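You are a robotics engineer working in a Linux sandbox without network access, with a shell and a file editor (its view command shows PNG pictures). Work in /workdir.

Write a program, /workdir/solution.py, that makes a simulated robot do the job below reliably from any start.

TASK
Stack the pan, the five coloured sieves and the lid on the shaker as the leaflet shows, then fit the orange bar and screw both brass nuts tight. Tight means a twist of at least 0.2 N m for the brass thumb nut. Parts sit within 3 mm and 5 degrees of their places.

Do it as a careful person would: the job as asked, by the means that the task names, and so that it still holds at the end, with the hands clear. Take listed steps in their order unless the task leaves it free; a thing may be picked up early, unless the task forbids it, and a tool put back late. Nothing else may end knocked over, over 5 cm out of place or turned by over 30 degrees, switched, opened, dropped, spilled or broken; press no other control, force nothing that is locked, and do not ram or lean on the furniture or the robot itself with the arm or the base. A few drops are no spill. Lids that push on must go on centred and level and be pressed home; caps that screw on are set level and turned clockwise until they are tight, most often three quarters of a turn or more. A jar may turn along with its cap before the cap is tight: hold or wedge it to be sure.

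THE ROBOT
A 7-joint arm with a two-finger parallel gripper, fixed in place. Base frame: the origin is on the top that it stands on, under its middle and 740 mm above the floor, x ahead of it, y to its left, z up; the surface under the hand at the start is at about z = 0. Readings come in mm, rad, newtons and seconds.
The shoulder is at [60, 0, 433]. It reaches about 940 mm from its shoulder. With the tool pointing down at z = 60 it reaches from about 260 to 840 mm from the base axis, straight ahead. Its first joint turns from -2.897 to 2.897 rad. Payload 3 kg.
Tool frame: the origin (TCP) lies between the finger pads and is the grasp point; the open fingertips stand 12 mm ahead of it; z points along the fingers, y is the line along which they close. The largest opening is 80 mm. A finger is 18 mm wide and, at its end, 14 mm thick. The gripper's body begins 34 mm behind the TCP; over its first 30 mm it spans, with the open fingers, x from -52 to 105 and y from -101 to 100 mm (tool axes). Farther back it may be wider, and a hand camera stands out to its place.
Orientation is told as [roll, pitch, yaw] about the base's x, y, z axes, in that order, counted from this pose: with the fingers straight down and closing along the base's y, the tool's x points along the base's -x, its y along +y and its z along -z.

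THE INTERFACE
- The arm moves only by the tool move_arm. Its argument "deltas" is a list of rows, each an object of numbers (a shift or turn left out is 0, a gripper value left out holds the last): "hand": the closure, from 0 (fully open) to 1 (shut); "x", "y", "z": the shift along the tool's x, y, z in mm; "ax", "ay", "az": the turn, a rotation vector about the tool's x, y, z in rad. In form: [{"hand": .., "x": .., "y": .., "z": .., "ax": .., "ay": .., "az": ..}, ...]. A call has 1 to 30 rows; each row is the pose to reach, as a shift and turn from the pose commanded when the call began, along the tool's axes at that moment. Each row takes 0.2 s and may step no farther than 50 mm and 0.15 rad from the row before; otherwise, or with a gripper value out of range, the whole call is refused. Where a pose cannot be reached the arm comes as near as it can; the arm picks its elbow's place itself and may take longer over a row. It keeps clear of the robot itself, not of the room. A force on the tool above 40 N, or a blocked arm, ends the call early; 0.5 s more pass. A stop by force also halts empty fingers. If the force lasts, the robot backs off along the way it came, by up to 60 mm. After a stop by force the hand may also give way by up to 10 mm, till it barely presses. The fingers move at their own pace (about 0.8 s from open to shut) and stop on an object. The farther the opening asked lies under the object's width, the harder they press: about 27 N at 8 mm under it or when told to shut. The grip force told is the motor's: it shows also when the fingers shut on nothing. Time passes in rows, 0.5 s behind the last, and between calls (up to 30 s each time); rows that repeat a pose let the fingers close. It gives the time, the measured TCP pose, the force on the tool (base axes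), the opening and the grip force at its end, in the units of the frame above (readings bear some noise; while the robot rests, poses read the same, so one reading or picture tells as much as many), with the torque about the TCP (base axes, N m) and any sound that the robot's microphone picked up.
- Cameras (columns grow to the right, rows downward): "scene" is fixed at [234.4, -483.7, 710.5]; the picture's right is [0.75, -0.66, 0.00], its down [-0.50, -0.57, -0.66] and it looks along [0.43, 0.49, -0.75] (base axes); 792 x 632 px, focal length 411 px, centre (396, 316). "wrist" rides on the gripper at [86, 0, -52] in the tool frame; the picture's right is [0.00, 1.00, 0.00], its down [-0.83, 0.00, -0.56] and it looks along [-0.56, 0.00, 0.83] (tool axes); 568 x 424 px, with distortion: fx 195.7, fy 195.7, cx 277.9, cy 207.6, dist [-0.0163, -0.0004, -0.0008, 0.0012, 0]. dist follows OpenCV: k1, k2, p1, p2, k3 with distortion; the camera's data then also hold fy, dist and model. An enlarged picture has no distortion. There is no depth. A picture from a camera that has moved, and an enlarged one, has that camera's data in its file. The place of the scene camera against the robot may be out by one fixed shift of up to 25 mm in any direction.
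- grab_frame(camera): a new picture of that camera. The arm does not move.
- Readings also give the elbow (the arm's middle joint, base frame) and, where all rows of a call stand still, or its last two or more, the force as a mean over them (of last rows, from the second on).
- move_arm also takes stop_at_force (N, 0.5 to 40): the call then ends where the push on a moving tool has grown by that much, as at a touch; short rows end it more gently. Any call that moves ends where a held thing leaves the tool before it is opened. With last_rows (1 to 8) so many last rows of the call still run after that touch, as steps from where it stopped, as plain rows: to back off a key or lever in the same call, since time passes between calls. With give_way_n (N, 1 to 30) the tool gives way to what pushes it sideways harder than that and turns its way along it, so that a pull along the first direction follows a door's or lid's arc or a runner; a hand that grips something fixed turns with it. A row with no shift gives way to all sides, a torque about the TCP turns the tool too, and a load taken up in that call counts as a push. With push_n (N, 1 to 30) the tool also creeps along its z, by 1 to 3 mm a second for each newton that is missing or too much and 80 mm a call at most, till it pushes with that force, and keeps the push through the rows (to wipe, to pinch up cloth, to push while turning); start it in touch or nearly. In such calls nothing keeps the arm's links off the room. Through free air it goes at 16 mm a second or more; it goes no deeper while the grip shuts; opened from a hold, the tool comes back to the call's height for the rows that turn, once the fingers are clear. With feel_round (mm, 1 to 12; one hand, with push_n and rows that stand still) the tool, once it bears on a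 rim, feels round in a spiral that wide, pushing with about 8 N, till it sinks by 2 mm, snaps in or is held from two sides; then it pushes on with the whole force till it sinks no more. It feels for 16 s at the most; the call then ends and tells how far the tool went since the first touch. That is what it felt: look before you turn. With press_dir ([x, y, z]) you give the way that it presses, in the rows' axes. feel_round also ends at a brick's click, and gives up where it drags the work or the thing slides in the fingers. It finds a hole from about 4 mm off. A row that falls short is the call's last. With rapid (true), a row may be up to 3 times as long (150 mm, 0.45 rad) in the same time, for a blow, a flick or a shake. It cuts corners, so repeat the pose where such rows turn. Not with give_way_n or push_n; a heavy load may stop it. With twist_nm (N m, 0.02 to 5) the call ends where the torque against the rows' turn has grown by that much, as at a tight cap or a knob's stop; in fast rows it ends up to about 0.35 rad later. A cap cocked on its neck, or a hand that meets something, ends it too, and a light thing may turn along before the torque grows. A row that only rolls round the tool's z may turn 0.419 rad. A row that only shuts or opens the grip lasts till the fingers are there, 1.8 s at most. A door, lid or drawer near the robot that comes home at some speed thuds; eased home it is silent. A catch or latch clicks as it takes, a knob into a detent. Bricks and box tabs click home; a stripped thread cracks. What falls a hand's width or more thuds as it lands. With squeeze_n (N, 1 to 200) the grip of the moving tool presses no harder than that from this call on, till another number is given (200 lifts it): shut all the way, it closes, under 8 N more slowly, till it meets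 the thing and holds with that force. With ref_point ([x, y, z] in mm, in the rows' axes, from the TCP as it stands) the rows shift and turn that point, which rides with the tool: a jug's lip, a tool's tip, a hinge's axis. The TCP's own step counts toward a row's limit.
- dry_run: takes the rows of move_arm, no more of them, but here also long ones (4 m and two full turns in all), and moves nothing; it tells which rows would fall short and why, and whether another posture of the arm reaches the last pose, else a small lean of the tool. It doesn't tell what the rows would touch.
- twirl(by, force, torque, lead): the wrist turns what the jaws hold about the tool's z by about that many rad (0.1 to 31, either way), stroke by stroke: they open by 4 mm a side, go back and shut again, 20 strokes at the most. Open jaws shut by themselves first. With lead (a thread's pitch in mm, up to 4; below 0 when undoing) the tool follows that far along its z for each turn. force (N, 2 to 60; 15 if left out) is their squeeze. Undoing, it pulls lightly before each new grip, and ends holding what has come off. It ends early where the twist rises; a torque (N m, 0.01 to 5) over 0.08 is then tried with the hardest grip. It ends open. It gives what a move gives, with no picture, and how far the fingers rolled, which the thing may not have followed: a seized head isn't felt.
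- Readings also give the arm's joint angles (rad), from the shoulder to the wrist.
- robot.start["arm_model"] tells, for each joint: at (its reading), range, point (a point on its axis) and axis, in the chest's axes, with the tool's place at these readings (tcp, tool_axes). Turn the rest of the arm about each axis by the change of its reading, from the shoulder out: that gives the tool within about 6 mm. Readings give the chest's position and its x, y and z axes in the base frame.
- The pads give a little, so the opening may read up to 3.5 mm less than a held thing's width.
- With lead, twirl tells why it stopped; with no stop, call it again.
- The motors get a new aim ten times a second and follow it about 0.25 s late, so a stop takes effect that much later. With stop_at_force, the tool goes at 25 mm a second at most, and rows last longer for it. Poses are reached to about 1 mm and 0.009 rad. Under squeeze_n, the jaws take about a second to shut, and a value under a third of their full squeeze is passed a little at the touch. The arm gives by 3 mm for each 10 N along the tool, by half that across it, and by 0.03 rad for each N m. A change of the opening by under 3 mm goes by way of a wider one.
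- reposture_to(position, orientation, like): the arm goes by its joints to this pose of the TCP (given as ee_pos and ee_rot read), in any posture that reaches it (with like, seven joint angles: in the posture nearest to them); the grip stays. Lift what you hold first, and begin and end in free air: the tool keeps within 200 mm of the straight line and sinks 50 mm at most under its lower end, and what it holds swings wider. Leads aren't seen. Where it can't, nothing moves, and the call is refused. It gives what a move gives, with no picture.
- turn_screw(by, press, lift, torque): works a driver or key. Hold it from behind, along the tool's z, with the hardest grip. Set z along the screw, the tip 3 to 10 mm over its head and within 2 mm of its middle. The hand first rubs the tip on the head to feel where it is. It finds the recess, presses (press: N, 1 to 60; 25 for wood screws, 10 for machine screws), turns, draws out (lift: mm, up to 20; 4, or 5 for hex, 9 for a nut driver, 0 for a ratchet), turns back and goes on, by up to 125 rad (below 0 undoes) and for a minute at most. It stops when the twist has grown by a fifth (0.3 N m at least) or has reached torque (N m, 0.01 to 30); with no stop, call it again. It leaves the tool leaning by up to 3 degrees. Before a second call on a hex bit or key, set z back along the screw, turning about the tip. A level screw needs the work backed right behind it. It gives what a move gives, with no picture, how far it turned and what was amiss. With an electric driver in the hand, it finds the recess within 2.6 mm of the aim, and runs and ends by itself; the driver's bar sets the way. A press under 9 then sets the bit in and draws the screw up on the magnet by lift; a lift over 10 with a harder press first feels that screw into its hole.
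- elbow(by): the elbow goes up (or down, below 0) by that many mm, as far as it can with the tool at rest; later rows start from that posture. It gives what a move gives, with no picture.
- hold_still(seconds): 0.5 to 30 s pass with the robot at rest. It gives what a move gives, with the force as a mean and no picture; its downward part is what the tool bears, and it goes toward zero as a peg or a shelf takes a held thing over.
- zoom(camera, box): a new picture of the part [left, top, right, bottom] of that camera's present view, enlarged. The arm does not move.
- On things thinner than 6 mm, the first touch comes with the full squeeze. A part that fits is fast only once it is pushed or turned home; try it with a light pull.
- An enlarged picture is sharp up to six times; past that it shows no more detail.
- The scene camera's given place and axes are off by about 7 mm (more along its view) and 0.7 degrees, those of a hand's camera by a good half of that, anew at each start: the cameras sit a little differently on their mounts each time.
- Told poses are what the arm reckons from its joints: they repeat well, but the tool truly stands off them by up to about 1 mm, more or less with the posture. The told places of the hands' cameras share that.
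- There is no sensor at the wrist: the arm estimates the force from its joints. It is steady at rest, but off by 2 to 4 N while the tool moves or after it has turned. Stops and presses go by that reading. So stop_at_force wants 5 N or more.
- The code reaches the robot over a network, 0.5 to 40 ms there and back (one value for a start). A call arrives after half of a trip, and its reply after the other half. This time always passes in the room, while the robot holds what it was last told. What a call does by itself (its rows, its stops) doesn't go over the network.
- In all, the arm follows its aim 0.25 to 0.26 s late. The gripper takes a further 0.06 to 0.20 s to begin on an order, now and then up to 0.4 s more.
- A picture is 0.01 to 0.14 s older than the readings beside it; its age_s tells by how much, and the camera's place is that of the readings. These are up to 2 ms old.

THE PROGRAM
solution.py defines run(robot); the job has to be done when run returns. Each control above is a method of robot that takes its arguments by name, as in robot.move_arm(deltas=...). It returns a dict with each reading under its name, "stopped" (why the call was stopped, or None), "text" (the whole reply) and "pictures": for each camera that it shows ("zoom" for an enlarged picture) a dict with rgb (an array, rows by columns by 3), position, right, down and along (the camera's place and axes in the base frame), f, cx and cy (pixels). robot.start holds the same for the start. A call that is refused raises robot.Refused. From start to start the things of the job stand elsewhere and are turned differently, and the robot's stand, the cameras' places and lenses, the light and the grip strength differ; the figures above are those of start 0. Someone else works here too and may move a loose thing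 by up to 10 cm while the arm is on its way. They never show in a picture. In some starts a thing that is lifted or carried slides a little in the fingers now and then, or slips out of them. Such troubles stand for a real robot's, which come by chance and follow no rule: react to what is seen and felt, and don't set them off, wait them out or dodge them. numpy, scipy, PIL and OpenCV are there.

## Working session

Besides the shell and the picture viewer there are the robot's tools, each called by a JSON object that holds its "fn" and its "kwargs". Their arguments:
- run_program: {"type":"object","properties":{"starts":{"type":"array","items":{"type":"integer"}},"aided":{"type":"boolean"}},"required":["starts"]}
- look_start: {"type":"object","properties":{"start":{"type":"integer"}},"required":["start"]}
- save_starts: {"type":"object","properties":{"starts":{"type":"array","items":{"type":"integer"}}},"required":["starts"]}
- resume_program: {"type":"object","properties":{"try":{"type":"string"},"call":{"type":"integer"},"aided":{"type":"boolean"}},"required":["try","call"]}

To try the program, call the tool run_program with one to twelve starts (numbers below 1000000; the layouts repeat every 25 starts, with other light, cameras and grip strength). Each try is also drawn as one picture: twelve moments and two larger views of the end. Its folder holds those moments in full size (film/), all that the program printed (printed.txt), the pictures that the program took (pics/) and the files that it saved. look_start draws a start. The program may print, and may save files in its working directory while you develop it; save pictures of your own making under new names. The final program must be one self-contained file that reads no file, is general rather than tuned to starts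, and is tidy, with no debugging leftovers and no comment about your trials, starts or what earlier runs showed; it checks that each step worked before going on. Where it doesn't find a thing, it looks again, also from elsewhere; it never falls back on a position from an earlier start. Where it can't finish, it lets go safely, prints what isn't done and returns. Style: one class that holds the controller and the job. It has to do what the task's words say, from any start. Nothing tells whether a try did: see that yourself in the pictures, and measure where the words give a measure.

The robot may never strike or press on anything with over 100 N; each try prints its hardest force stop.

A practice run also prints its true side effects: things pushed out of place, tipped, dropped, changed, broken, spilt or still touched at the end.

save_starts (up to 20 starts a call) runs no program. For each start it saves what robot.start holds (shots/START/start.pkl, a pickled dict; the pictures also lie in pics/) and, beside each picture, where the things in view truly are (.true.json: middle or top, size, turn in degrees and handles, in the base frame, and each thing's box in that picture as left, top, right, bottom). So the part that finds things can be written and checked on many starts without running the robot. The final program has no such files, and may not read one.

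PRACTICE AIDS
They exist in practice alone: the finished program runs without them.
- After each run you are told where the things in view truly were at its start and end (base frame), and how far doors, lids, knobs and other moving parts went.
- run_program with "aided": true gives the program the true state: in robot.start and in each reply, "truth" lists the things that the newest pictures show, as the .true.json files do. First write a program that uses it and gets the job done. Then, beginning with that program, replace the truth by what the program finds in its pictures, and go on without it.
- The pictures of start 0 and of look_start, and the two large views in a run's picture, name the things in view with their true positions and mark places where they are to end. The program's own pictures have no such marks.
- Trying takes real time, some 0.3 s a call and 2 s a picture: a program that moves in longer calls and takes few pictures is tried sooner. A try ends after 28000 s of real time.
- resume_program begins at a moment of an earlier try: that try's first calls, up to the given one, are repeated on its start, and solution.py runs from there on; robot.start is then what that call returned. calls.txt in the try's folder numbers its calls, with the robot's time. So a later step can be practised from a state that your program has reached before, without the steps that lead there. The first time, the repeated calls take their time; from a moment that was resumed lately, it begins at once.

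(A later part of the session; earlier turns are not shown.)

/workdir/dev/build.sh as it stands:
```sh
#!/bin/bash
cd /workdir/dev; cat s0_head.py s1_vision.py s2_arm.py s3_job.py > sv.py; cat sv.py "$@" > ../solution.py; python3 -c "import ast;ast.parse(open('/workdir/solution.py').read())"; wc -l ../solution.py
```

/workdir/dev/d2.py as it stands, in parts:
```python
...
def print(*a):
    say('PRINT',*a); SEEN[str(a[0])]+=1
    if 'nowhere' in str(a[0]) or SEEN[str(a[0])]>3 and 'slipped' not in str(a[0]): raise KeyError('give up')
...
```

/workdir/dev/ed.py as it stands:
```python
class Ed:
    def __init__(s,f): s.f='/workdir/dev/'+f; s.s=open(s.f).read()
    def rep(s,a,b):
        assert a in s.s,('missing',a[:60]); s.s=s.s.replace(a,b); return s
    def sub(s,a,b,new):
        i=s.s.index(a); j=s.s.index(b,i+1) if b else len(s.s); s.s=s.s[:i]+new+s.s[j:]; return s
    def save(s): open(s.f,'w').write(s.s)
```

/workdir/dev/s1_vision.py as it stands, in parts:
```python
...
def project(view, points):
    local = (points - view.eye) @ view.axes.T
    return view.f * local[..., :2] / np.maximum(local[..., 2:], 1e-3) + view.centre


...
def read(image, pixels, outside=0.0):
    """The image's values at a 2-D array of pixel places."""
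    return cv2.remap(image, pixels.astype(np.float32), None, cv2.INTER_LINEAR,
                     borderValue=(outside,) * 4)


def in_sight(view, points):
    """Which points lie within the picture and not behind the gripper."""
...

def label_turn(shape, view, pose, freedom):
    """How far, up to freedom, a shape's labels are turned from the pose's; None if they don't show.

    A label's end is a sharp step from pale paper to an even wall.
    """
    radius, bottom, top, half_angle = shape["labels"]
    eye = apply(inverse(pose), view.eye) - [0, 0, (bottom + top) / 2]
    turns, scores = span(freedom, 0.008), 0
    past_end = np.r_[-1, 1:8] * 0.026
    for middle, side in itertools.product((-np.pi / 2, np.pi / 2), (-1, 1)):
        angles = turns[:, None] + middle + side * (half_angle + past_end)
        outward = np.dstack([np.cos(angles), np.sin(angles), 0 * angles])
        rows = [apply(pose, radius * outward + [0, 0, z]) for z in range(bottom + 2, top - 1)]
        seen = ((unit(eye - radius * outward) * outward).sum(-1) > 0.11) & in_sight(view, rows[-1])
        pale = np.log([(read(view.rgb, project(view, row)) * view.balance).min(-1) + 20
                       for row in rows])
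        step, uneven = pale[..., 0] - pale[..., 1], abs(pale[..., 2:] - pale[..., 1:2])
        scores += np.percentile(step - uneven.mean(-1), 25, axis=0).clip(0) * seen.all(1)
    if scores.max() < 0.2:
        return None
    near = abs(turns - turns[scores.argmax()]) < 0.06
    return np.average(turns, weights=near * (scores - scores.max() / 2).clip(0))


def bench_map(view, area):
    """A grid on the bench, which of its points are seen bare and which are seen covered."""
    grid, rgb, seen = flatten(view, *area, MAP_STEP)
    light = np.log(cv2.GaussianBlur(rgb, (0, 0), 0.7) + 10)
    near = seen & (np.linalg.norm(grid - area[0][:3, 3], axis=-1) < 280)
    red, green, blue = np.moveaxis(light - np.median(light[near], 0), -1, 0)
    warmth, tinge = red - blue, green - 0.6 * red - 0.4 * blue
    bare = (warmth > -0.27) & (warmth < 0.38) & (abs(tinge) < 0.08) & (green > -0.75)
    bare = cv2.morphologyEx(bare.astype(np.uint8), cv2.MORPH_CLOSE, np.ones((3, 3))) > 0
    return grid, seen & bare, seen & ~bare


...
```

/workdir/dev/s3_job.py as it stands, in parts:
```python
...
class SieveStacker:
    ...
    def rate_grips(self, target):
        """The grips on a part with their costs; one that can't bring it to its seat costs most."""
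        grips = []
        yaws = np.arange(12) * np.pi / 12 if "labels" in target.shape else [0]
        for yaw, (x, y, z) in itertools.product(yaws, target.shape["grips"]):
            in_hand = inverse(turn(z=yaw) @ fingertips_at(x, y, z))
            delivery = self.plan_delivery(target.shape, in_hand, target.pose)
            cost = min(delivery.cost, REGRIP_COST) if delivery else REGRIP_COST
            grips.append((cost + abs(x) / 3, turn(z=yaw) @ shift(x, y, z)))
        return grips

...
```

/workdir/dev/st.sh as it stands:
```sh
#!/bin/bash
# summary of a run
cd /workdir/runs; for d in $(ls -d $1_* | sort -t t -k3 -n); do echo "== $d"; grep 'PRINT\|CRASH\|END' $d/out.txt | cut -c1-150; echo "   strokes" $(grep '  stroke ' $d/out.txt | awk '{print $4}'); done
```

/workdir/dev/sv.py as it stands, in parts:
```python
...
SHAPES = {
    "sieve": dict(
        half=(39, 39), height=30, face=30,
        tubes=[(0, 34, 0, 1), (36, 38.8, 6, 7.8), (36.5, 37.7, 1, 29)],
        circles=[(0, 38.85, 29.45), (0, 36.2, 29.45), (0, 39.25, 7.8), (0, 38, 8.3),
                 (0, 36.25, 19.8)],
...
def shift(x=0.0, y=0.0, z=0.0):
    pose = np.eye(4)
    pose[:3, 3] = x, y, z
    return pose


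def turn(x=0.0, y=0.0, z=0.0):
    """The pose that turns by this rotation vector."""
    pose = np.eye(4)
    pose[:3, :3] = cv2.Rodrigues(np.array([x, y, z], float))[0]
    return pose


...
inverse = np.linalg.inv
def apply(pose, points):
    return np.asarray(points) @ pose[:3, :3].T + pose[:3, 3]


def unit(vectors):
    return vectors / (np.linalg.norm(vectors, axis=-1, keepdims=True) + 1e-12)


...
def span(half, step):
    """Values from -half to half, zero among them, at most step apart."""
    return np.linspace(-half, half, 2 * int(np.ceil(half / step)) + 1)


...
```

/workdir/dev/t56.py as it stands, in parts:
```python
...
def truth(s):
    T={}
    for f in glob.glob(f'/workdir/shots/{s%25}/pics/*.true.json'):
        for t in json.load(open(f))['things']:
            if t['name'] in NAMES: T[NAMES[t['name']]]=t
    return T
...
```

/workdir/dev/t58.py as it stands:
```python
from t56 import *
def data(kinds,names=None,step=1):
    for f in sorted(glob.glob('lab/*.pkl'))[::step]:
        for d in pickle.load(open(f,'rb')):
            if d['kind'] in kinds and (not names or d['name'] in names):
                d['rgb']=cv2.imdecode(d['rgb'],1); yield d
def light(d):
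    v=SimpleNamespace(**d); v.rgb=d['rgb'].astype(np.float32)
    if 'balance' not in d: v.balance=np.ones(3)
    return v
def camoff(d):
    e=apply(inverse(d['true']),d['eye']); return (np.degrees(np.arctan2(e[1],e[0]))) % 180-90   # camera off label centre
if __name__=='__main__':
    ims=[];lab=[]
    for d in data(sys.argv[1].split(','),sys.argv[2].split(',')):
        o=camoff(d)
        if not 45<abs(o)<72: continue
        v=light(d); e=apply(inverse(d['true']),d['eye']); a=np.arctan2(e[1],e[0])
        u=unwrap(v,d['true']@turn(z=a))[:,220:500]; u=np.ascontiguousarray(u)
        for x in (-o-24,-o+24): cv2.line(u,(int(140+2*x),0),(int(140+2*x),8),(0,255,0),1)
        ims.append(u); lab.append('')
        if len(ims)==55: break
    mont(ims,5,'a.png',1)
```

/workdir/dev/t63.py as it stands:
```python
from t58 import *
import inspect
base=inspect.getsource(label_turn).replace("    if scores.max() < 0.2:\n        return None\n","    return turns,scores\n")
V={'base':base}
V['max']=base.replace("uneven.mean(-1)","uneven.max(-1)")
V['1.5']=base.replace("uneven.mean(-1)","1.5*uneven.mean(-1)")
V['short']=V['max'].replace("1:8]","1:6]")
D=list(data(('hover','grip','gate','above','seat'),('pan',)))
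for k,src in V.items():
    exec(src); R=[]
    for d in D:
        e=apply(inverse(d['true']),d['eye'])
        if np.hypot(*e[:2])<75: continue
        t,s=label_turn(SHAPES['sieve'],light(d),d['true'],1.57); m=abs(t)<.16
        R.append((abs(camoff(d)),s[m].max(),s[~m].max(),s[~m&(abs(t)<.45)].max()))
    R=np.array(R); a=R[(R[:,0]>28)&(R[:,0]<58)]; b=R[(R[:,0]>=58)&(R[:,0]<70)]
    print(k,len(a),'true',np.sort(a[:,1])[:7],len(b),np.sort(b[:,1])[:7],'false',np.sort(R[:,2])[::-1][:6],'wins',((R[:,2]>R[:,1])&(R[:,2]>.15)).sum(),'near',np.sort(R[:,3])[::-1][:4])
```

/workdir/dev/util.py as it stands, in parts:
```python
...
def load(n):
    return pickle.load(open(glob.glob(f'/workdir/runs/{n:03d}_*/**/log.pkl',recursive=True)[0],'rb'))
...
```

```bash
cd /workdir/dev && python - <<'E'
s=open('t63.py').read(); i=s.index("V['max']"); j=s.index("D=list")
open('t63.py','w').write(s[:i]+'''V={}
top=base.replace("for z in range(bottom + 2, top - 1)]","for z in [*range(bottom + 2, top - 1), top+2]]")
for nm,u in (('old',"uneven[...,1]-uneven.max(-1).mean(0)/2"),('max',"uneven.max(-1)"),('2mean',"2*uneven.mean(-1)"),('2near',"2*uneven[...,1]"),('3near0',"3*uneven[...,0]")):
    V[nm]=base.replace("uneven.mean(-1)",u)
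    V[nm+' top']=top.replace("step - uneven.mean(-1)",f"(step - {u})[:-1]-step[-1].clip(0)")
'''+s[j:])
E
python t63.py
```

```text
old 65 true [0.22 0.29 0.3  0.31 0.32 0.42 0.43] 55 [0.   0.07 0.09 0.16 0.19 0.22 0.25] false [0.56 0.56 0.54 0.46 0.43 0.43] wins 13 near [0.43 0.36 0.33 0.31]
old top 65 true [0.22 0.25 0.29 0.3  0.33 0.36 0.4 ] 55 [0.   0.   0.05 0.07 0.07 0.14 0.16] false [0.56 0.55 0.43 0.38 0.34 0.34] wins 6 near [0.43 0.28 0.24 0.15]
max 65 true [0.21 0.21 0.24 0.25 0.27 0.39 0.4 ] 55 [0.04 0.12 0.13 0.15 0.2  0.25 0.28] false [0.57 0.53 0.53 0.44 0.44 0.43] wins 14 near [0.42 0.32 0.3  0.3 ]
max top 65 true [0.21 0.21 0.23 0.24 0.27 0.29 0.35] 55 [0.01 0.05 0.1  0.1  0.12 0.14 0.15] false [0.57 0.53 0.42 0.37 0.36 0.33] wins 8 near [0.42 0.26 0.18 0.16]
2mean 65 true [0.16 0.2  0.24 0.25 0.29 0.34 0.38] 55 [0.01 0.06 0.06 0.16 0.17 0.23 0.23] false [0.55 0.5  0.44 0.43 0.42 0.42] wins 13 near [0.42 0.27 0.26 0.26]
2mean top 65 true [0.16 0.17 0.23 0.24 0.25 0.29 0.32] 55 [0.   0.   0.04 0.07 0.07 0.12 0.13] false [0.55 0.5  0.42 0.35 0.33 0.32] wins 5 near [0.42 0.25 0.16 0.14]
2near 65 true [0.23 0.31 0.34 0.36 0.38 0.45 0.45] 55 [0.   0.07 0.07 0.18 0.2  0.22 0.24] false [0.57 0.54 0.52 0.49 0.43 0.43] wins 14 near [0.43 0.35 0.33 0.31]
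2near top 65 true [0.23 0.27 0.34 0.36 0.38 0.39 0.42] 55 [0.   0.01 0.05 0.08 0.08 0.13 0.13] false [0.54 0.52 0.43 0.41 0.38 0.35] wins 7 near [0.43 0.31 0.24 0.22]
3near0 65 true [0.25 0.31 0.31 0.34 0.37 0.4  0.43] 55 [0.03 0.07 0.18 0.19 0.2  0.23 0.25] false [1.18 1.15 1.11 1.11 1.1  1.1 ] wins 47 near [0.37 0.36 0.36 0.35]
3near0 top 65 true [0.25 0.3  0.31 0.31 0.37 0.4  0.4 ] 55 [0.01 0.03 0.03 0.08 0.14 0.16 0.18] false [1.18 1.13 1.1  1.1  1.09 1.06] wins 41 near [0.35 0.33 0.32 0.32]
```

```bash
cd /workdir/dev && python - <<'E'
from ed import Ed
Ed("s1_vision.py").sub("def label_turn(","def bench_map(",'''def label_turn(shape, view, pose, freedom):
    """How far, up to freedom, a shape's labels are turned from the pose's; None if none shows.

    A label's end is a sharp step from pale paper to an even wall, with no such step above it.
    """
    radius, bottom, top, half_angle = shape["labels"]
    eye = apply(inverse(pose), view.eye) - [0, 0, (bottom + top) / 2]
    heights, past_end = np.r_[top + 2, bottom + 2:top - 1], np.r_[-1, 1:6] * 0.026
    turns, scores = span(freedom, 0.008), 0
    for middle, side in itertools.product((-np.pi / 2, np.pi / 2), (-1, 1)):
        angles = turns[:, None] + middle + side * (half_angle + past_end)
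        outward = np.dstack([np.cos(angles), np.sin(angles), 0 * angles])
        rows = [apply(pose, radius * outward + [0, 0, z]) for z in heights]
        seen = ((unit(eye - radius * outward) * outward).sum(-1) > 0.16) & in_sight(view, rows[0])
        pale = np.log([(read(view.rgb, project(view, row)) * view.balance).min(-1) + 20
                       for row in rows])
        step, uneven = pale[..., 0] - pale[..., 1], abs(pale[..., 2:] - pale[..., 1:2]).mean(-1)
        clarity = np.percentile((step - 1.6 * uneven)[1:], 25, axis=0) - step[0].clip(0)
        scores += clarity.clip(0) * seen.all(1)
    if scores.max() < 0.17:
        return None
    near = abs(turns - turns[scores.argmax()]) < 0.06
    return np.average(turns, weights=near * (scores - scores.max() / 2).clip(0))


''').save()
Ed("s3_job.py").rep('''            grips.append((cost + abs(x) / 3, turn(z=yaw) @ shift(x, y, z)))''','''            hides_label = len(yaws) > 1 and yaw == 0
            grips.append((cost + abs(x) / 3 + 12 * hides_label, turn(z=yaw) @ shift(x, y, z)))''').save()
s=open('t63.py').read(); i=s.index("V={}"); j=s.index("D=list")
open('t63.py','w').write((s[:i]+'''V['.19']=base.replace("> 0.16","> 0.19")
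V['.13']=base.replace("> 0.16","> 0.13")
'''+s[j:]).replace("< 0.2:","< 0.17:"))
E
./build.sh d2.py; python t63.py; cat > t65.py <<'E'
from t58 import *
for r in sorted(glob.glob('/workdir/runs/%s_start*'%sys.argv[1])):
    s=int(r.split('start')[1]); S,L=pickle.load(open(r+'/log.pkl','rb')); T=truth(s); out=[]
    for d in L:
        nm=d.get('name')
        if nm in T and d['tag'][0]=='read_labels' and np.hypot(*(d['expected'][:2,3]-T[nm]['centre'][:2]))<4:
            d['true']=shift(*d['pose'][:3,3])@turn(z=np.radians(T[nm]['yaw'])); t=label_turn(SHAPES['sieve'],light(d),d['true'],1.65)
            out.append('%s q%.2f off%.0f:%s'%(nm[:3],d['quality'],camoff(d),None if t is None else '%.1f'%np.degrees(t)))
    print(s,' | '.join(out))
E
python t65.py 060
```

```text
1784 ../solution.py
base 65 true [0.24 0.28 0.32 0.32 0.36 0.36 0.43] 55 [0.01 0.03 0.09 0.1  0.1  0.16 0.16] false [0.21 0.11 0.1  0.08 0.07 0.07] wins 0 near [0.11 0.04 0.04 0.03]
.19 65 true [0.24 0.28 0.32 0.32 0.36 0.36 0.43] 55 [0.01 0.03 0.09 0.1  0.1  0.16 0.16] false [0.21 0.11 0.1  0.08 0.07 0.07] wins 0 near [0.11 0.04 0.04 0.03]
.13 65 true [0.24 0.28 0.32 0.32 0.36 0.36 0.43] 55 [0.01 0.03 0.09 0.1  0.1  0.16 0.16] false [0.45 0.3  0.21 0.21 0.18 0.17] wins 0 near [0.11 0.05 0.04 0.04]
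500 pan q0.90 off-66:0.2 | blu q0.98 off-18:-0.4 | gre q0.98 off36:-0.6 | yel q0.98 off-88:-1.5 | red q0.97 off-65:0.4 | bla q0.87 off-28:-0.1
501 pan q0.88 off-19:-0.2
502 pan q0.82 off-63:0.7 | blu q0.97 off-38:0.3 | gre q0.97 off62:-0.7 | yel q0.98 off31:-0.5 | red q0.98 off-20:-0.1 | bla q0.95 off-19:0.5
503 pan q0.88 off56:0.3 | blu q0.97 off3:-0.6 | gre q0.98 off80:0.3 | yel q0.97 off-29:-0.3 | red q0.97 off52:-0.4 | bla q0.89 off-69:0.0
504 pan q0.86 off16:-0.0 | blu q0.97 off-36:0.6 | gre q0.97 off-65:0.4 | yel q0.98 off45:-0.0 | red q0.96 off-41:0.6 | bla q0.95 off42:-0.0
505 pan q0.85 off-26:0.5 | blu q0.99 off-85:-0.2 | gre q0.99 off77:-0.1 | yel q0.99 off89:0.4 | red q0.98 off-15:0.2 | bla q0.85 off-75:0.5
506 pan q0.85 off-61:0.1 | blu q0.99 off-75:0.1 | gre q0.98 off70:-0.3 | yel q0.99 off83:1.1 | red q0.98 off-64:-0.5 | bla q0.95 off10:0.3
507 pan q0.84 off-37:-0.0 | blu q0.99 off1:0.3 | gre q0.99 off-22:-0.0 | yel q0.98 off-63:0.2 | red q0.97 off77:-0.1 | bla q0.95 off-67:-0.4
508 pan q0.85 off-59:-0.3 | blu q0.99 off-32:0.3 | gre q0.98 off-66:0.1 | yel q0.99 off-14:-0.2 | red q0.99 off-23:0.7 | bla q0.85 off34:-0.4
509 pan q0.87 off-27:0.2 | blu q0.99 off-8:0.2 | blu q0.97 off86:-0.2 | gre q0.98 off90:0.7 | yel q0.99 off-68:0.5 | red q0.97 off19:0.2 | bla q0.96 off45:0.2
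510 pan q0.87 off-21:0.1 | blu q0.98 off-44:-0.5 | gre q0.98 off-89:-0.3 | yel q1.00 off36:-0.2 | red q0.99 off-15:-0.0 | bla q0.93 off90:0.3
511 pan q0.92 off17:0.4 | blu q0.99 off-48:0.2 | gre q0.95 off-28:-0.2 | yel q0.99 off4:-0.3 | red q0.94 off-79:-0.3 | bla q0.96 off-80:-0.2
```

{"fn": "run_program", "kwargs": {"starts": [512,513,514,515,516,517,518,519,520,521,522,523]}}

```text
start 512: the program ran to its end; ended at 866 s after 638 calls; force stops 0; side effects: none; picture: runs/061_start512/film.png
truly, at the start (base frame, mm): sieve pan middle [305.0, 786.0, 15.0], turned 36.0 degrees; blue sieve middle [-45.0, 263.0, 15.0], turned 26.0 degrees; green sieve middle [332.0, 575.0, 15.0], turned -45.0 degrees; yellow sieve middle [316.0, 352.0, 15.0], turned -178.0 degrees; red sieve middle [108.0, 298.0, 15.0], turned 53.0 degrees; black sieve middle [-170.0, 388.0, 15.0], turned 54.0 degrees; sieve lid middle [219.0, 677.0, 14.0], turned 18.0 degrees; clamp bar middle [48.0, 528.0, 6.0], turned 26.0 degrees; brass thumb nut middle [457.0, 462.0, 7.0], turned 45.0 degrees; brass thumb nut middle [476.0, 601.0, 7.0], turned 116.0 degrees; sieve leaflet middle [11.0, 716.0, 133.0], turned 46.0 degrees
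truly, at the end (base frame, mm): sieve pan middle [180.0, 470.0, 51.0], turned 45.0 degrees; blue sieve middle [180.0, 470.0, 75.0], turned -135.0 degrees; green sieve middle [180.0, 470.0, 99.0], turned -135.0 degrees; yellow sieve middle [180.0, 471.0, 123.0], turned -135.0 degrees; red sieve middle [180.0, 470.0, 147.0], turned -135.0 degrees; black sieve middle [180.0, 470.0, 171.0], turned -135.0 degrees; sieve lid middle [180.0, 471.0, 194.0], turned 3.0 degrees; clamp bar middle [181.0, 470.0, 214.0], turned -135.0 degrees; brass thumb nut middle [128.0, 418.0, 227.0], turned 52.0 degrees; brass thumb nut middle [233.0, 523.0, 227.0], turned 109.0 degrees; sieve leaflet middle [11.0, 716.0, 133.0], turned 46.0 degrees; bearing bar middle [433.0, 737.0, 15.0], turned 45.0 degrees

start 513: the program ran to its end; ended at 625 s after 470 calls; force stops 0; side effects: none; picture: runs/061_start513/film.png
truly, at the start (base frame, mm): sieve pan middle [765.0, -312.0, 15.0], turned -172.0 degrees; blue sieve middle [240.0, -71.0, 15.0], turned -106.0 degrees; green sieve middle [538.0, -563.0, 15.0], turned -93.0 degrees; yellow sieve middle [634.0, -129.0, 15.0], turned 64.0 degrees; red sieve middle [395.0, -98.0, 15.0], turned 9.0 degrees; black sieve middle [471.0, -1.0, 15.0], turned 44.0 degrees; sieve lid middle [558.0, -358.0, 14.0], turned -55.0 degrees; clamp bar middle [342.0, -296.0, 6.0], turned -105.0 degrees; brass thumb nut middle [448.0, -401.0, 7.0], turned -131.0 degrees; brass thumb nut middle [515.0, -442.0, 7.0], turned 140.0 degrees
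truly, at the end (base frame, mm): sieve pan middle [505.0, -215.0, 51.0], turned -45.0 degrees; blue sieve middle [506.0, -216.0, 75.0], turned -45.0 degrees; green sieve middle [506.0, -216.0, 99.0], turned -45.0 degrees; yellow sieve middle [506.0, -215.0, 123.0], turned -45.0 degrees; red sieve middle [505.0, -215.0, 147.0], turned 135.0 degrees; black sieve middle [505.0, -215.0, 171.0], turned 135.0 degrees; sieve lid middle [506.0, -216.0, 194.0], turned -40.0 degrees; clamp bar middle [506.0, -216.0, 214.0], turned -45.0 degrees; brass thumb nut middle [558.0, -268.0, 227.0], turned -157.0 degrees; brass thumb nut middle [453.0, -163.0, 227.0], turned 134.0 degrees; sieve leaflet middle [738.0, 26.0, 133.0], turned -39.0 degrees; bearing bar middle [772.0, -468.0, 15.0], turned -45.0 degrees

start 514: the program ran to its end; ended at 625 s after 464 calls; force stops 0; side effects: none; picture: runs/061_start514/film.png
truly, at the start (base frame, mm): sieve pan middle [326.0, -735.0, 15.0], turned 62.0 degrees; blue sieve middle [12.0, -177.0, 15.0], turned -117.0 degrees; green sieve middle [24.0, -604.0, 15.0], turned -15.0 degrees; yellow sieve middle [216.0, -275.0, 15.0], turned 150.0 degrees; red sieve middle [58.0, -287.0, 15.0], turned -68.0 degrees; black sieve middle [-65.0, -414.0, 15.0], turned 16.0 degrees; sieve lid middle [235.0, -625.0, 14.0], turned -90.0 degrees; clamp bar middle [239.0, -448.0, 6.0], turned -66.0 degrees; brass thumb nut middle [107.0, -645.0, 7.0], turned -167.0 degrees; brass thumb nut middle [-26.0, -791.0, 7.0], turned -84.0 degrees; sieve leaflet middle [435.0, -424.0, 133.0], turned -96.0 degrees
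truly, at the end (base frame, mm): sieve pan middle [105.0, -460.0, 51.0], turned 91.0 degrees; blue sieve middle [105.0, -460.0, 75.0], turned 90.0 degrees; green sieve middle [105.0, -460.0, 99.0], turned 90.0 degrees; yellow sieve middle [106.0, -460.0, 123.0], turned 90.0 degrees; red sieve middle [105.0, -460.0, 147.0], turned -90.0 degrees; black sieve middle [105.0, -460.0, 171.0], turned 90.0 degrees; sieve lid middle [105.0, -461.0, 194.0], turned -105.0 degrees; clamp bar middle [105.0, -459.0, 214.0], turned -90.0 degrees; brass thumb nut middle [105.0, -386.0, 227.0], turned 111.0 degrees; brass thumb nut middle [105.0, -534.0, 227.0], turned -108.0 degrees; sieve leaflet middle [435.0, -424.0, 133.0], turned -96.0 degrees; bearing bar middle [115.0, -827.0, 15.0], turned -90.0 degrees

start 515: the program ran to its end; ended at 831 s after 563 calls; force stops 0; side effects: none; picture: runs/061_start515/film.png
truly, at the start (base frame, mm): sieve pan middle [757.0, 303.0, 15.0], turned 97.0 degrees; blue sieve middle [277.0, 146.0, 15.0], turned 130.0 degrees; green sieve middle [585.0, 9.0, 15.0], turned 108.0 degrees; yellow sieve middle [318.0, 293.0, 15.0], turned 26.0 degrees; red sieve middle [455.0, 68.0, 15.0], turned -117.0 degrees; black sieve middle [141.0, 243.0, 15.0], turned 10.0 degrees; sieve lid middle [712.0, 104.0, 14.0], turned -72.0 degrees; clamp bar middle [496.0, 344.0, 6.0], turned -20.0 degrees; brass thumb nut middle [667.0, 308.0, 7.0], turned -94.0 degrees; brass thumb nut middle [688.0, 381.0, 7.0], turned 16.0 degrees
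truly, at the end (base frame, mm): sieve pan middle [460.0, 205.0, 51.0], turned -179.0 degrees; blue sieve middle [460.0, 205.0, 75.0], turned -1.0 degrees; green sieve middle [460.0, 205.0, 99.0], turned 180.0 degrees; yellow sieve middle [460.0, 205.0, 123.0], turned 180.0 degrees; red sieve middle [460.0, 205.0, 147.0], turned 0.0 degrees; black sieve middle [460.0, 205.0, 171.0], turned 0.0 degrees; sieve lid middle [460.0, 205.0, 194.0], turned -41.0 degrees; clamp bar middle [460.0, 205.0, 214.0], turned 0.0 degrees; brass thumb nut middle [386.0, 205.0, 227.0], turned -115.0 degrees; brass thumb nut middle [534.0, 205.0, 227.0], turned -6.0 degrees; bearing bar middle [827.0, 215.0, 15.0], turned 0.0 degrees; sieve leaflet middle [387.0, 533.0, 133.0], turned -4.0 degrees

start 516: the program ran to its end; ended at 724 s after 518 calls; force stops 0; side effects: none; picture: runs/061_start516/film.png
truly, at the start (base frame, mm): sieve pan middle [717.0, -263.0, 15.0], turned 19.0 degrees; blue sieve middle [272.0, 40.0, 15.0], turned -55.0 degrees; green sieve middle [498.0, -368.0, 15.0], turned 121.0 degrees; yellow sieve middle [387.0, -35.0, 15.0], turned -37.0 degrees; red sieve middle [370.0, -319.0, 15.0], turned -98.0 degrees; black sieve middle [400.0, 142.0, 15.0], turned 140.0 degrees; sieve lid middle [444.0, -480.0, 14.0], turned -164.0 degrees; clamp bar middle [575.0, -75.0, 6.0], turned -53.0 degrees; brass thumb nut middle [608.0, -196.0, 7.0], turned 130.0 degrees; brass thumb nut middle [823.0, -311.0, 7.0], turned -32.0 degrees
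truly, at the end (base frame, mm): sieve pan middle [470.0, -181.0, 51.0], turned 136.0 degrees; blue sieve middle [471.0, -180.0, 75.0], turned -45.0 degrees; green sieve middle [471.0, -180.0, 99.0], turned 135.0 degrees; yellow sieve middle [471.0, -181.0, 123.0], turned 135.0 degrees; red sieve middle [470.0, -180.0, 147.0], turned -45.0 degrees; black sieve middle [470.0, -181.0, 171.0], turned 135.0 degrees; sieve lid middle [470.0, -181.0, 194.0], turned -134.0 degrees; clamp bar middle [470.0, -180.0, 214.0], turned -45.0 degrees; brass thumb nut middle [418.0, -128.0, 227.0], turned 154.0 degrees; brass thumb nut middle [523.0, -233.0, 227.0], turned 142.0 degrees; sieve leaflet middle [707.0, 51.0, 133.0], turned -54.0 degrees; bearing bar middle [737.0, -433.0, 15.0], turned -45.0 degrees

start 517: the program ran to its end; ended at 657 s after 465 calls; force stops 0; side effects: none; picture: runs/061_start517/film.png
truly, at the start (base frame, mm): sieve pan middle [860.0, -271.0, 15.0], turned -44.0 degrees; blue sieve middle [244.0, -29.0, 15.0], turned -47.0 degrees; green sieve middle [547.0, -415.0, 15.0], turned 120.0 degrees; yellow sieve middle [379.0, -274.0, 15.0], turned -126.0 degrees; red sieve middle [424.0, -39.0, 15.0], turned -73.0 degrees; black sieve middle [346.0, 104.0, 15.0], turned -132.0 degrees; sieve lid middle [687.0, -306.0, 14.0], turned -87.0 degrees; clamp bar middle [315.0, -175.0, 6.0], turned -130.0 degrees; brass thumb nut middle [486.0, -356.0, 7.0], turned 15.0 degrees; brass thumb nut middle [770.0, -380.0, 7.0], turned -60.0 degrees
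truly, at the end (base frame, mm): sieve pan middle [505.0, -216.0, 51.0], turned -44.0 degrees; blue sieve middle [506.0, -216.0, 75.0], turned 135.0 degrees; green sieve middle [506.0, -216.0, 99.0], turned 135.0 degrees; yellow sieve middle [506.0, -216.0, 123.0], turned -45.0 degrees; red sieve middle [506.0, -216.0, 147.0], turned -45.0 degrees; black sieve middle [506.0, -216.0, 171.0], turned 136.0 degrees; sieve lid middle [506.0, -216.0, 194.0], turned -72.0 degrees; clamp bar middle [506.0, -215.0, 214.0], turned -45.0 degrees; brass thumb nut middle [558.0, -268.0, 227.0], turned -41.0 degrees; brass thumb nut middle [453.0, -163.0, 227.0], turned 113.0 degrees; sieve leaflet middle [741.0, 31.0, 133.0], turned -40.0 degrees; bearing bar middle [772.0, -468.0, 15.0], turned -45.0 degrees

start 518: the program ran to its end; ended at 1054 s after 923 calls; force stops 0; side effects: sv nut0 is still touched; picture: runs/061_start518/film.png
truly, at the start (base frame, mm): sieve pan middle [741.0, 333.0, 15.0], turned 144.0 degrees; blue sieve middle [277.0, 144.0, 15.0], turned -51.0 degrees; green sieve middle [637.0, -4.0, 15.0], turned -62.0 degrees; yellow sieve middle [340.0, 340.0, 15.0], turned -140.0 degrees; red sieve middle [484.0, 35.0, 15.0], turned 163.0 degrees; black sieve middle [160.0, 388.0, 15.0], turned -24.0 degrees; sieve lid middle [650.0, 211.0, 14.0], turned -177.0 degrees; clamp bar middle [577.0, 342.0, 6.0], turned 174.0 degrees; brass thumb nut middle [610.0, 113.0, 7.0], turned 162.0 degrees; brass thumb nut middle [758.0, 69.0, 7.0], turned -175.0 degrees
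truly, at the end (base frame, mm): sieve pan middle [460.0, 205.0, 51.0], turned -180.0 degrees; blue sieve middle [461.0, 205.0, 75.0], turned 180.0 degrees; green sieve middle [461.0, 205.0, 99.0], turned 0.0 degrees; yellow sieve middle [461.0, 205.0, 123.0], turned 0.0 degrees; red sieve middle [460.0, 205.0, 147.0], turned 180.0 degrees; black sieve middle [460.0, 205.0, 171.0], turned 179.0 degrees; sieve lid middle [460.0, 205.0, 194.0], turned -177.0 degrees; clamp bar middle [461.0, 204.0, 214.0], turned 180.0 degrees; brass thumb nut middle [580.0, 164.0, 13.0], turned -39.0 degrees; brass thumb nut middle [386.0, 205.0, 227.0], turned -159.0 degrees; bearing bar middle [827.0, 215.0, 15.0], turned 0.0 degrees; bearing bar middle [875.0, 215.0, 15.0], turned 0.0 degrees; black thumb nut middle [865.0, 320.0, 7.0], turned 0.0 degrees; sieve leaflet middle [505.0, 532.0, 133.0], turned 0.0 degrees; drip pan middle [965.0, 185.0, 9.0], turned 0.0 degrees; paint chute middle [970.0, 275.0, 9.0], turned 0.0 degrees

start 519: the program ran to its end; ended at 737 s after 594 calls; force stops 0; side effects: none; picture: runs/061_start519/film.png
truly, at the start (base frame, mm): sieve pan middle [780.0, -347.0, 15.0], turned -48.0 degrees; blue sieve middle [248.0, -24.0, 15.0], turned -62.0 degrees; green sieve middle [421.0, -413.0, 15.0], turned -117.0 degrees; yellow sieve middle [479.0, -57.0, 15.0], turned -19.0 degrees; red sieve middle [305.0, -283.0, 15.0], turned 169.0 degrees; black sieve middle [351.0, 44.0, 15.0], turned -32.0 degrees; sieve lid middle [711.0, -242.0, 14.0], turned -75.0 degrees; clamp bar middle [468.0, -287.0, 6.0], turned 133.0 degrees; brass thumb nut middle [607.0, -468.0, 7.0], turned -156.0 degrees; brass thumb nut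 middle [638.0, -413.0, 7.0], turned 12.0 degrees
truly, at the end (base frame, mm): sieve pan middle [506.0, -216.0, 51.0], turned -44.0 degrees; blue sieve middle [505.0, -216.0, 75.0], turned -45.0 degrees; green sieve middle [506.0, -216.0, 99.0], turned -44.0 degrees; yellow sieve middle [506.0, -216.0, 123.0], turned 136.0 degrees; red sieve middle [505.0, -215.0, 147.0], turned 135.0 degrees; black sieve middle [506.0, -216.0, 171.0], turned 135.0 degrees; sieve lid middle [506.0, -216.0, 194.0], turned -90.0 degrees; clamp bar middle [505.0, -215.0, 214.0], turned 135.0 degrees; brass thumb nut middle [588.0, -472.0, 14.0], turned -75.0 degrees; brass thumb nut middle [453.0, -163.0, 227.0], turned 17.0 degrees; sieve leaflet middle [751.0, -42.0, 133.0], turned -46.0 degrees

start 520: the program ran to its end; ended at 690 s after 504 calls; force stops 0; side effects: none; picture: runs/061_start520/film.png
truly, at the start (base frame, mm): sieve pan middle [874.0, -204.0, 15.0], turned 59.0 degrees; blue sieve middle [258.0, -3.0, 15.0], turned -74.0 degrees; green sieve middle [636.0, -424.0, 15.0], turned 126.0 degrees; yellow sieve middle [406.0, -312.0, 15.0], turned 86.0 degrees; red sieve middle [320.0, -197.0, 15.0], turned 7.0 degrees; black sieve middle [370.0, 108.0, 15.0], turned -37.0 degrees; sieve lid middle [698.0, -296.0, 14.0], turned -15.0 degrees; clamp bar middle [561.0, -120.0, 6.0], turned -31.0 degrees; brass thumb nut middle [453.0, -455.0, 7.0], turned 55.0 degrees; brass thumb nut middle [496.0, -398.0, 7.0], turned -176.0 degrees; sieve leaflet middle [658.0, 80.0, 133.0], turned -53.0 degrees
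truly, at the end (base frame, mm): sieve pan middle [506.0, -216.0, 51.0], turned 135.0 degrees; blue sieve middle [506.0, -215.0, 75.0], turned -45.0 degrees; green sieve middle [506.0, -215.0, 99.0], turned -45.0 degrees; yellow sieve middle [506.0, -215.0, 123.0], turned 135.0 degrees; red sieve middle [506.0, -216.0, 147.0], turned 135.0 degrees; black sieve middle [506.0, -216.0, 171.0], turned 135.0 degrees; sieve lid middle [506.0, -216.0, 194.0], turned -14.0 degrees; clamp bar middle [505.0, -216.0, 214.0], turned -45.0 degrees; brass thumb nut middle [453.0, -163.0, 227.0], turned 48.0 degrees; brass thumb nut middle [558.0, -268.0, 227.0], turned 144.0 degrees; bearing bar middle [772.0, -468.0, 15.0], turned -45.0 degrees; sieve leaflet middle [658.0, 80.0, 133.0], turned -53.0 degrees

start 521: the program ran to its end; ended at 774 s after 547 calls; force stops 0; side effects: none; picture: runs/061_start521/film.png
truly, at the start (base frame, mm): sieve pan middle [390.0, -362.0, 15.0], turned 61.0 degrees; blue sieve middle [211.0, 34.0, 15.0], turned -72.0 degrees; green sieve middle [608.0, -154.0, 15.0], turned 62.0 degrees; yellow sieve middle [321.0, -42.0, 15.0], turned -80.0 degrees; red sieve middle [482.0, -5.0, 15.0], turned -93.0 degrees; black sieve middle [349.0, 133.0, 15.0], turned 76.0 degrees; sieve lid middle [620.0, -321.0, 14.0], turned -10.0 degrees; clamp bar middle [760.0, -220.0, 6.0], turned 164.0 degrees; brass thumb nut middle [462.0, -298.0, 7.0], turned -136.0 degrees; brass thumb nut middle [492.0, -506.0, 7.0], turned -179.0 degrees
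truly, at the end (base frame, mm): sieve pan middle [435.0, -145.0, 51.0], turned 135.0 degrees; blue sieve middle [435.0, -145.0, 75.0], turned -45.0 degrees; green sieve middle [434.0, -145.0, 99.0], turned -45.0 degrees; yellow sieve middle [435.0, -145.0, 123.0], turned -45.0 degrees; red sieve middle [435.0, -145.0, 147.0], turned 135.0 degrees; black sieve middle [435.0, -145.0, 171.0], turned -46.0 degrees; sieve lid middle [435.0, -144.0, 194.0], turned 5.0 degrees; clamp bar middle [435.0, -145.0, 214.0], turned 135.0 degrees; brass thumb nut middle [487.0, -197.0, 227.0], turned -68.0 degrees; brass thumb nut middle [383.0, -93.0, 227.0], turned -174.0 degrees; sieve leaflet middle [632.0, 132.0, 133.0], turned -40.0 degrees; bearing bar middle [701.0, -397.0, 15.0], turned -45.0 degrees

start 522: the program ran to its end; ended at 642 s after 480 calls; force stops 0; side effects: none; picture: runs/061_start522/film.png
truly, at the start (base frame, mm): sieve pan middle [569.0, -538.0, 15.0], turned -164.0 degrees; blue sieve middle [475.0, -16.0, 15.0], turned -25.0 degrees; green sieve middle [619.0, -390.0, 15.0], turned -45.0 degrees; yellow sieve middle [626.0, -117.0, 15.0], turned 143.0 degrees; red sieve middle [318.0, -143.0, 15.0], turned -105.0 degrees; black sieve middle [342.0, 154.0, 15.0], turned -177.0 degrees; sieve lid middle [678.0, -297.0, 14.0], turned -35.0 degrees; clamp bar middle [496.0, -386.0, 6.0], turned -49.0 degrees; brass thumb nut middle [733.0, -362.0, 7.0], turned -33.0 degrees; brass thumb nut middle [739.0, -187.0, 7.0], turned -56.0 degrees
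truly, at the end (base frame, mm): sieve pan middle [470.0, -180.0, 51.0], turned -45.0 degrees; blue sieve middle [470.0, -181.0, 75.0], turned -45.0 degrees; green sieve middle [470.0, -180.0, 99.0], turned -45.0 degrees; yellow sieve middle [470.0, -180.0, 123.0], turned 135.0 degrees; red sieve middle [470.0, -180.0, 147.0], turned -45.0 degrees; black sieve middle [470.0, -180.0, 171.0], turned 135.0 degrees; sieve lid middle [470.0, -180.0, 194.0], turned -35.0 degrees; clamp bar middle [470.0, -180.0, 214.0], turned -46.0 degrees; brass thumb nut middle [418.0, -128.0, 227.0], turned -36.0 degrees; brass thumb nut middle [523.0, -233.0, 227.0], turned -96.0 degrees; sieve leaflet middle [744.0, 20.0, 133.0], turned -44.0 degrees; bearing bar middle [737.0, -433.0, 15.0], turned -45.0 degrees

start 523: the program ran to its end; ended at 630 s after 463 calls; force stops 0; side effects: none; picture: runs/061_start523/film.png
truly, at the start (base frame, mm): sieve pan middle [294.0, 775.0, 15.0], turned -124.0 degrees; blue sieve middle [-96.0, 303.0, 15.0], turned 30.0 degrees; green sieve middle [346.0, 459.0, 15.0], turned 7.0 degrees; yellow sieve middle [4.0, 468.0, 15.0], turned -136.0 degrees; red sieve middle [69.0, 343.0, 15.0], turned 42.0 degrees; black sieve middle [310.0, 326.0, 15.0], turned 143.0 degrees; sieve lid middle [454.0, 548.0, 14.0], turned 20.0 degrees; clamp bar middle [144.0, 621.0, 6.0], turned -133.0 degrees; brass thumb nut middle [398.0, 659.0, 7.0], turned -134.0 degrees; brass thumb nut middle [290.0, 651.0, 7.0], turned -5.0 degrees; sieve leaflet middle [-23.0, 735.0, 133.0], turned 39.0 degrees
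truly, at the end (base frame, mm): sieve pan middle [180.0, 470.0, 51.0], turned -135.0 degrees; blue sieve middle [180.0, 470.0, 75.0], turned -135.0 degrees; green sieve middle [181.0, 471.0, 99.0], turned 44.0 degrees; yellow sieve middle [180.0, 471.0, 123.0], turned -135.0 degrees; red sieve middle [180.0, 470.0, 147.0], turned -136.0 degrees; black sieve middle [180.0, 470.0, 171.0], turned 45.0 degrees; sieve lid middle [180.0, 470.0, 194.0], turned 35.0 degrees; clamp bar middle [180.0, 471.0, 214.0], turned -135.0 degrees; brass thumb nut middle [233.0, 523.0, 227.0], turned -159.0 degrees; brass thumb nut middle [128.0, 418.0, 227.0], turned -14.0 degrees; sieve leaflet middle [-23.0, 735.0, 133.0], turned 39.0 degrees; bearing bar middle [433.0, 737.0, 15.0], turned 45.0 degrees
```

```bash
cd /workdir/dev && ./st.sh 061 | grep -v 'strokes\|END\|is built'; echo NOLAB; grep -H NOLAB ../runs/061_*/out.txt | awk '{print substr($1,18,3),$4,$5,$6}' | tr '\n' ';'; echo; grep -c 'plan set_down' ../runs/061_*/out.txt | sed 's/.*start//;s/.out.txt//' | tr '\n' ' '
```

```text
== 061_start512
 240.9 PRINT Setback: there is no clear way for the arm
== 061_start513
== 061_start514
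== 061_start515
 257.0 PRINT Setback: the black isn't where it was seen
== 061_start516
 108.8 PRINT Setback: the blue slipped out of the fingers
== 061_start517
== 061_start518
 243.0 PRINT Setback: the black slipped out of the fingers
 499.8 PRINT Setback: the nut slipped out of the fingers
 648.8 PRINT Setback: the hand met something on its way down
 829.7 PRINT Setback: the hand met something on its way down
 885.0 PRINT Setback: the hand met something on its way down
1053.9 PRINT Setback: the hand met something on its way down
1053.9 CRASH Traceback (most recent call last):
== 061_start519
 385.9 PRINT Setback: the nut slipped out of the fingers
 564.6 PRINT Setback: the hand can't get at the nut
 709.0 PRINT Setback: the nut is nowhere to be seen
 709.0 CRASH Traceback (most recent call last):
== 061_start520
== 061_start521
  60.3 PRINT Setback: the pan slipped out of the fingers
 163.2 PRINT Setback: the blue isn't where it was seen
 195.6 PRINT Setback: the blue slipped out of the fingers
 347.8 PRINT Setback: the red slipped out of the fingers
== 061_start522
  84.8 PRINT Setback: the blue isn't where it was seen
 177.0 PRINT Setback: the yellow slipped out of the fingers
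 494.5 PRINT Setback: the nut slipped out of the fingers
== 061_start523
NOLAB
512 30 has_hold/pick_up/pick_up blue;514 26 has_hold/pick_up/pick_up blue;515 29 read_labels pan;515 151 has_hold/pick_up/pick_up black;515 152 measure_held/set_down black;
512:2 513:0 514:1 515:1 516:0 517:1 518:0 519:0 520:2 521:2 522:0 523:2 
```

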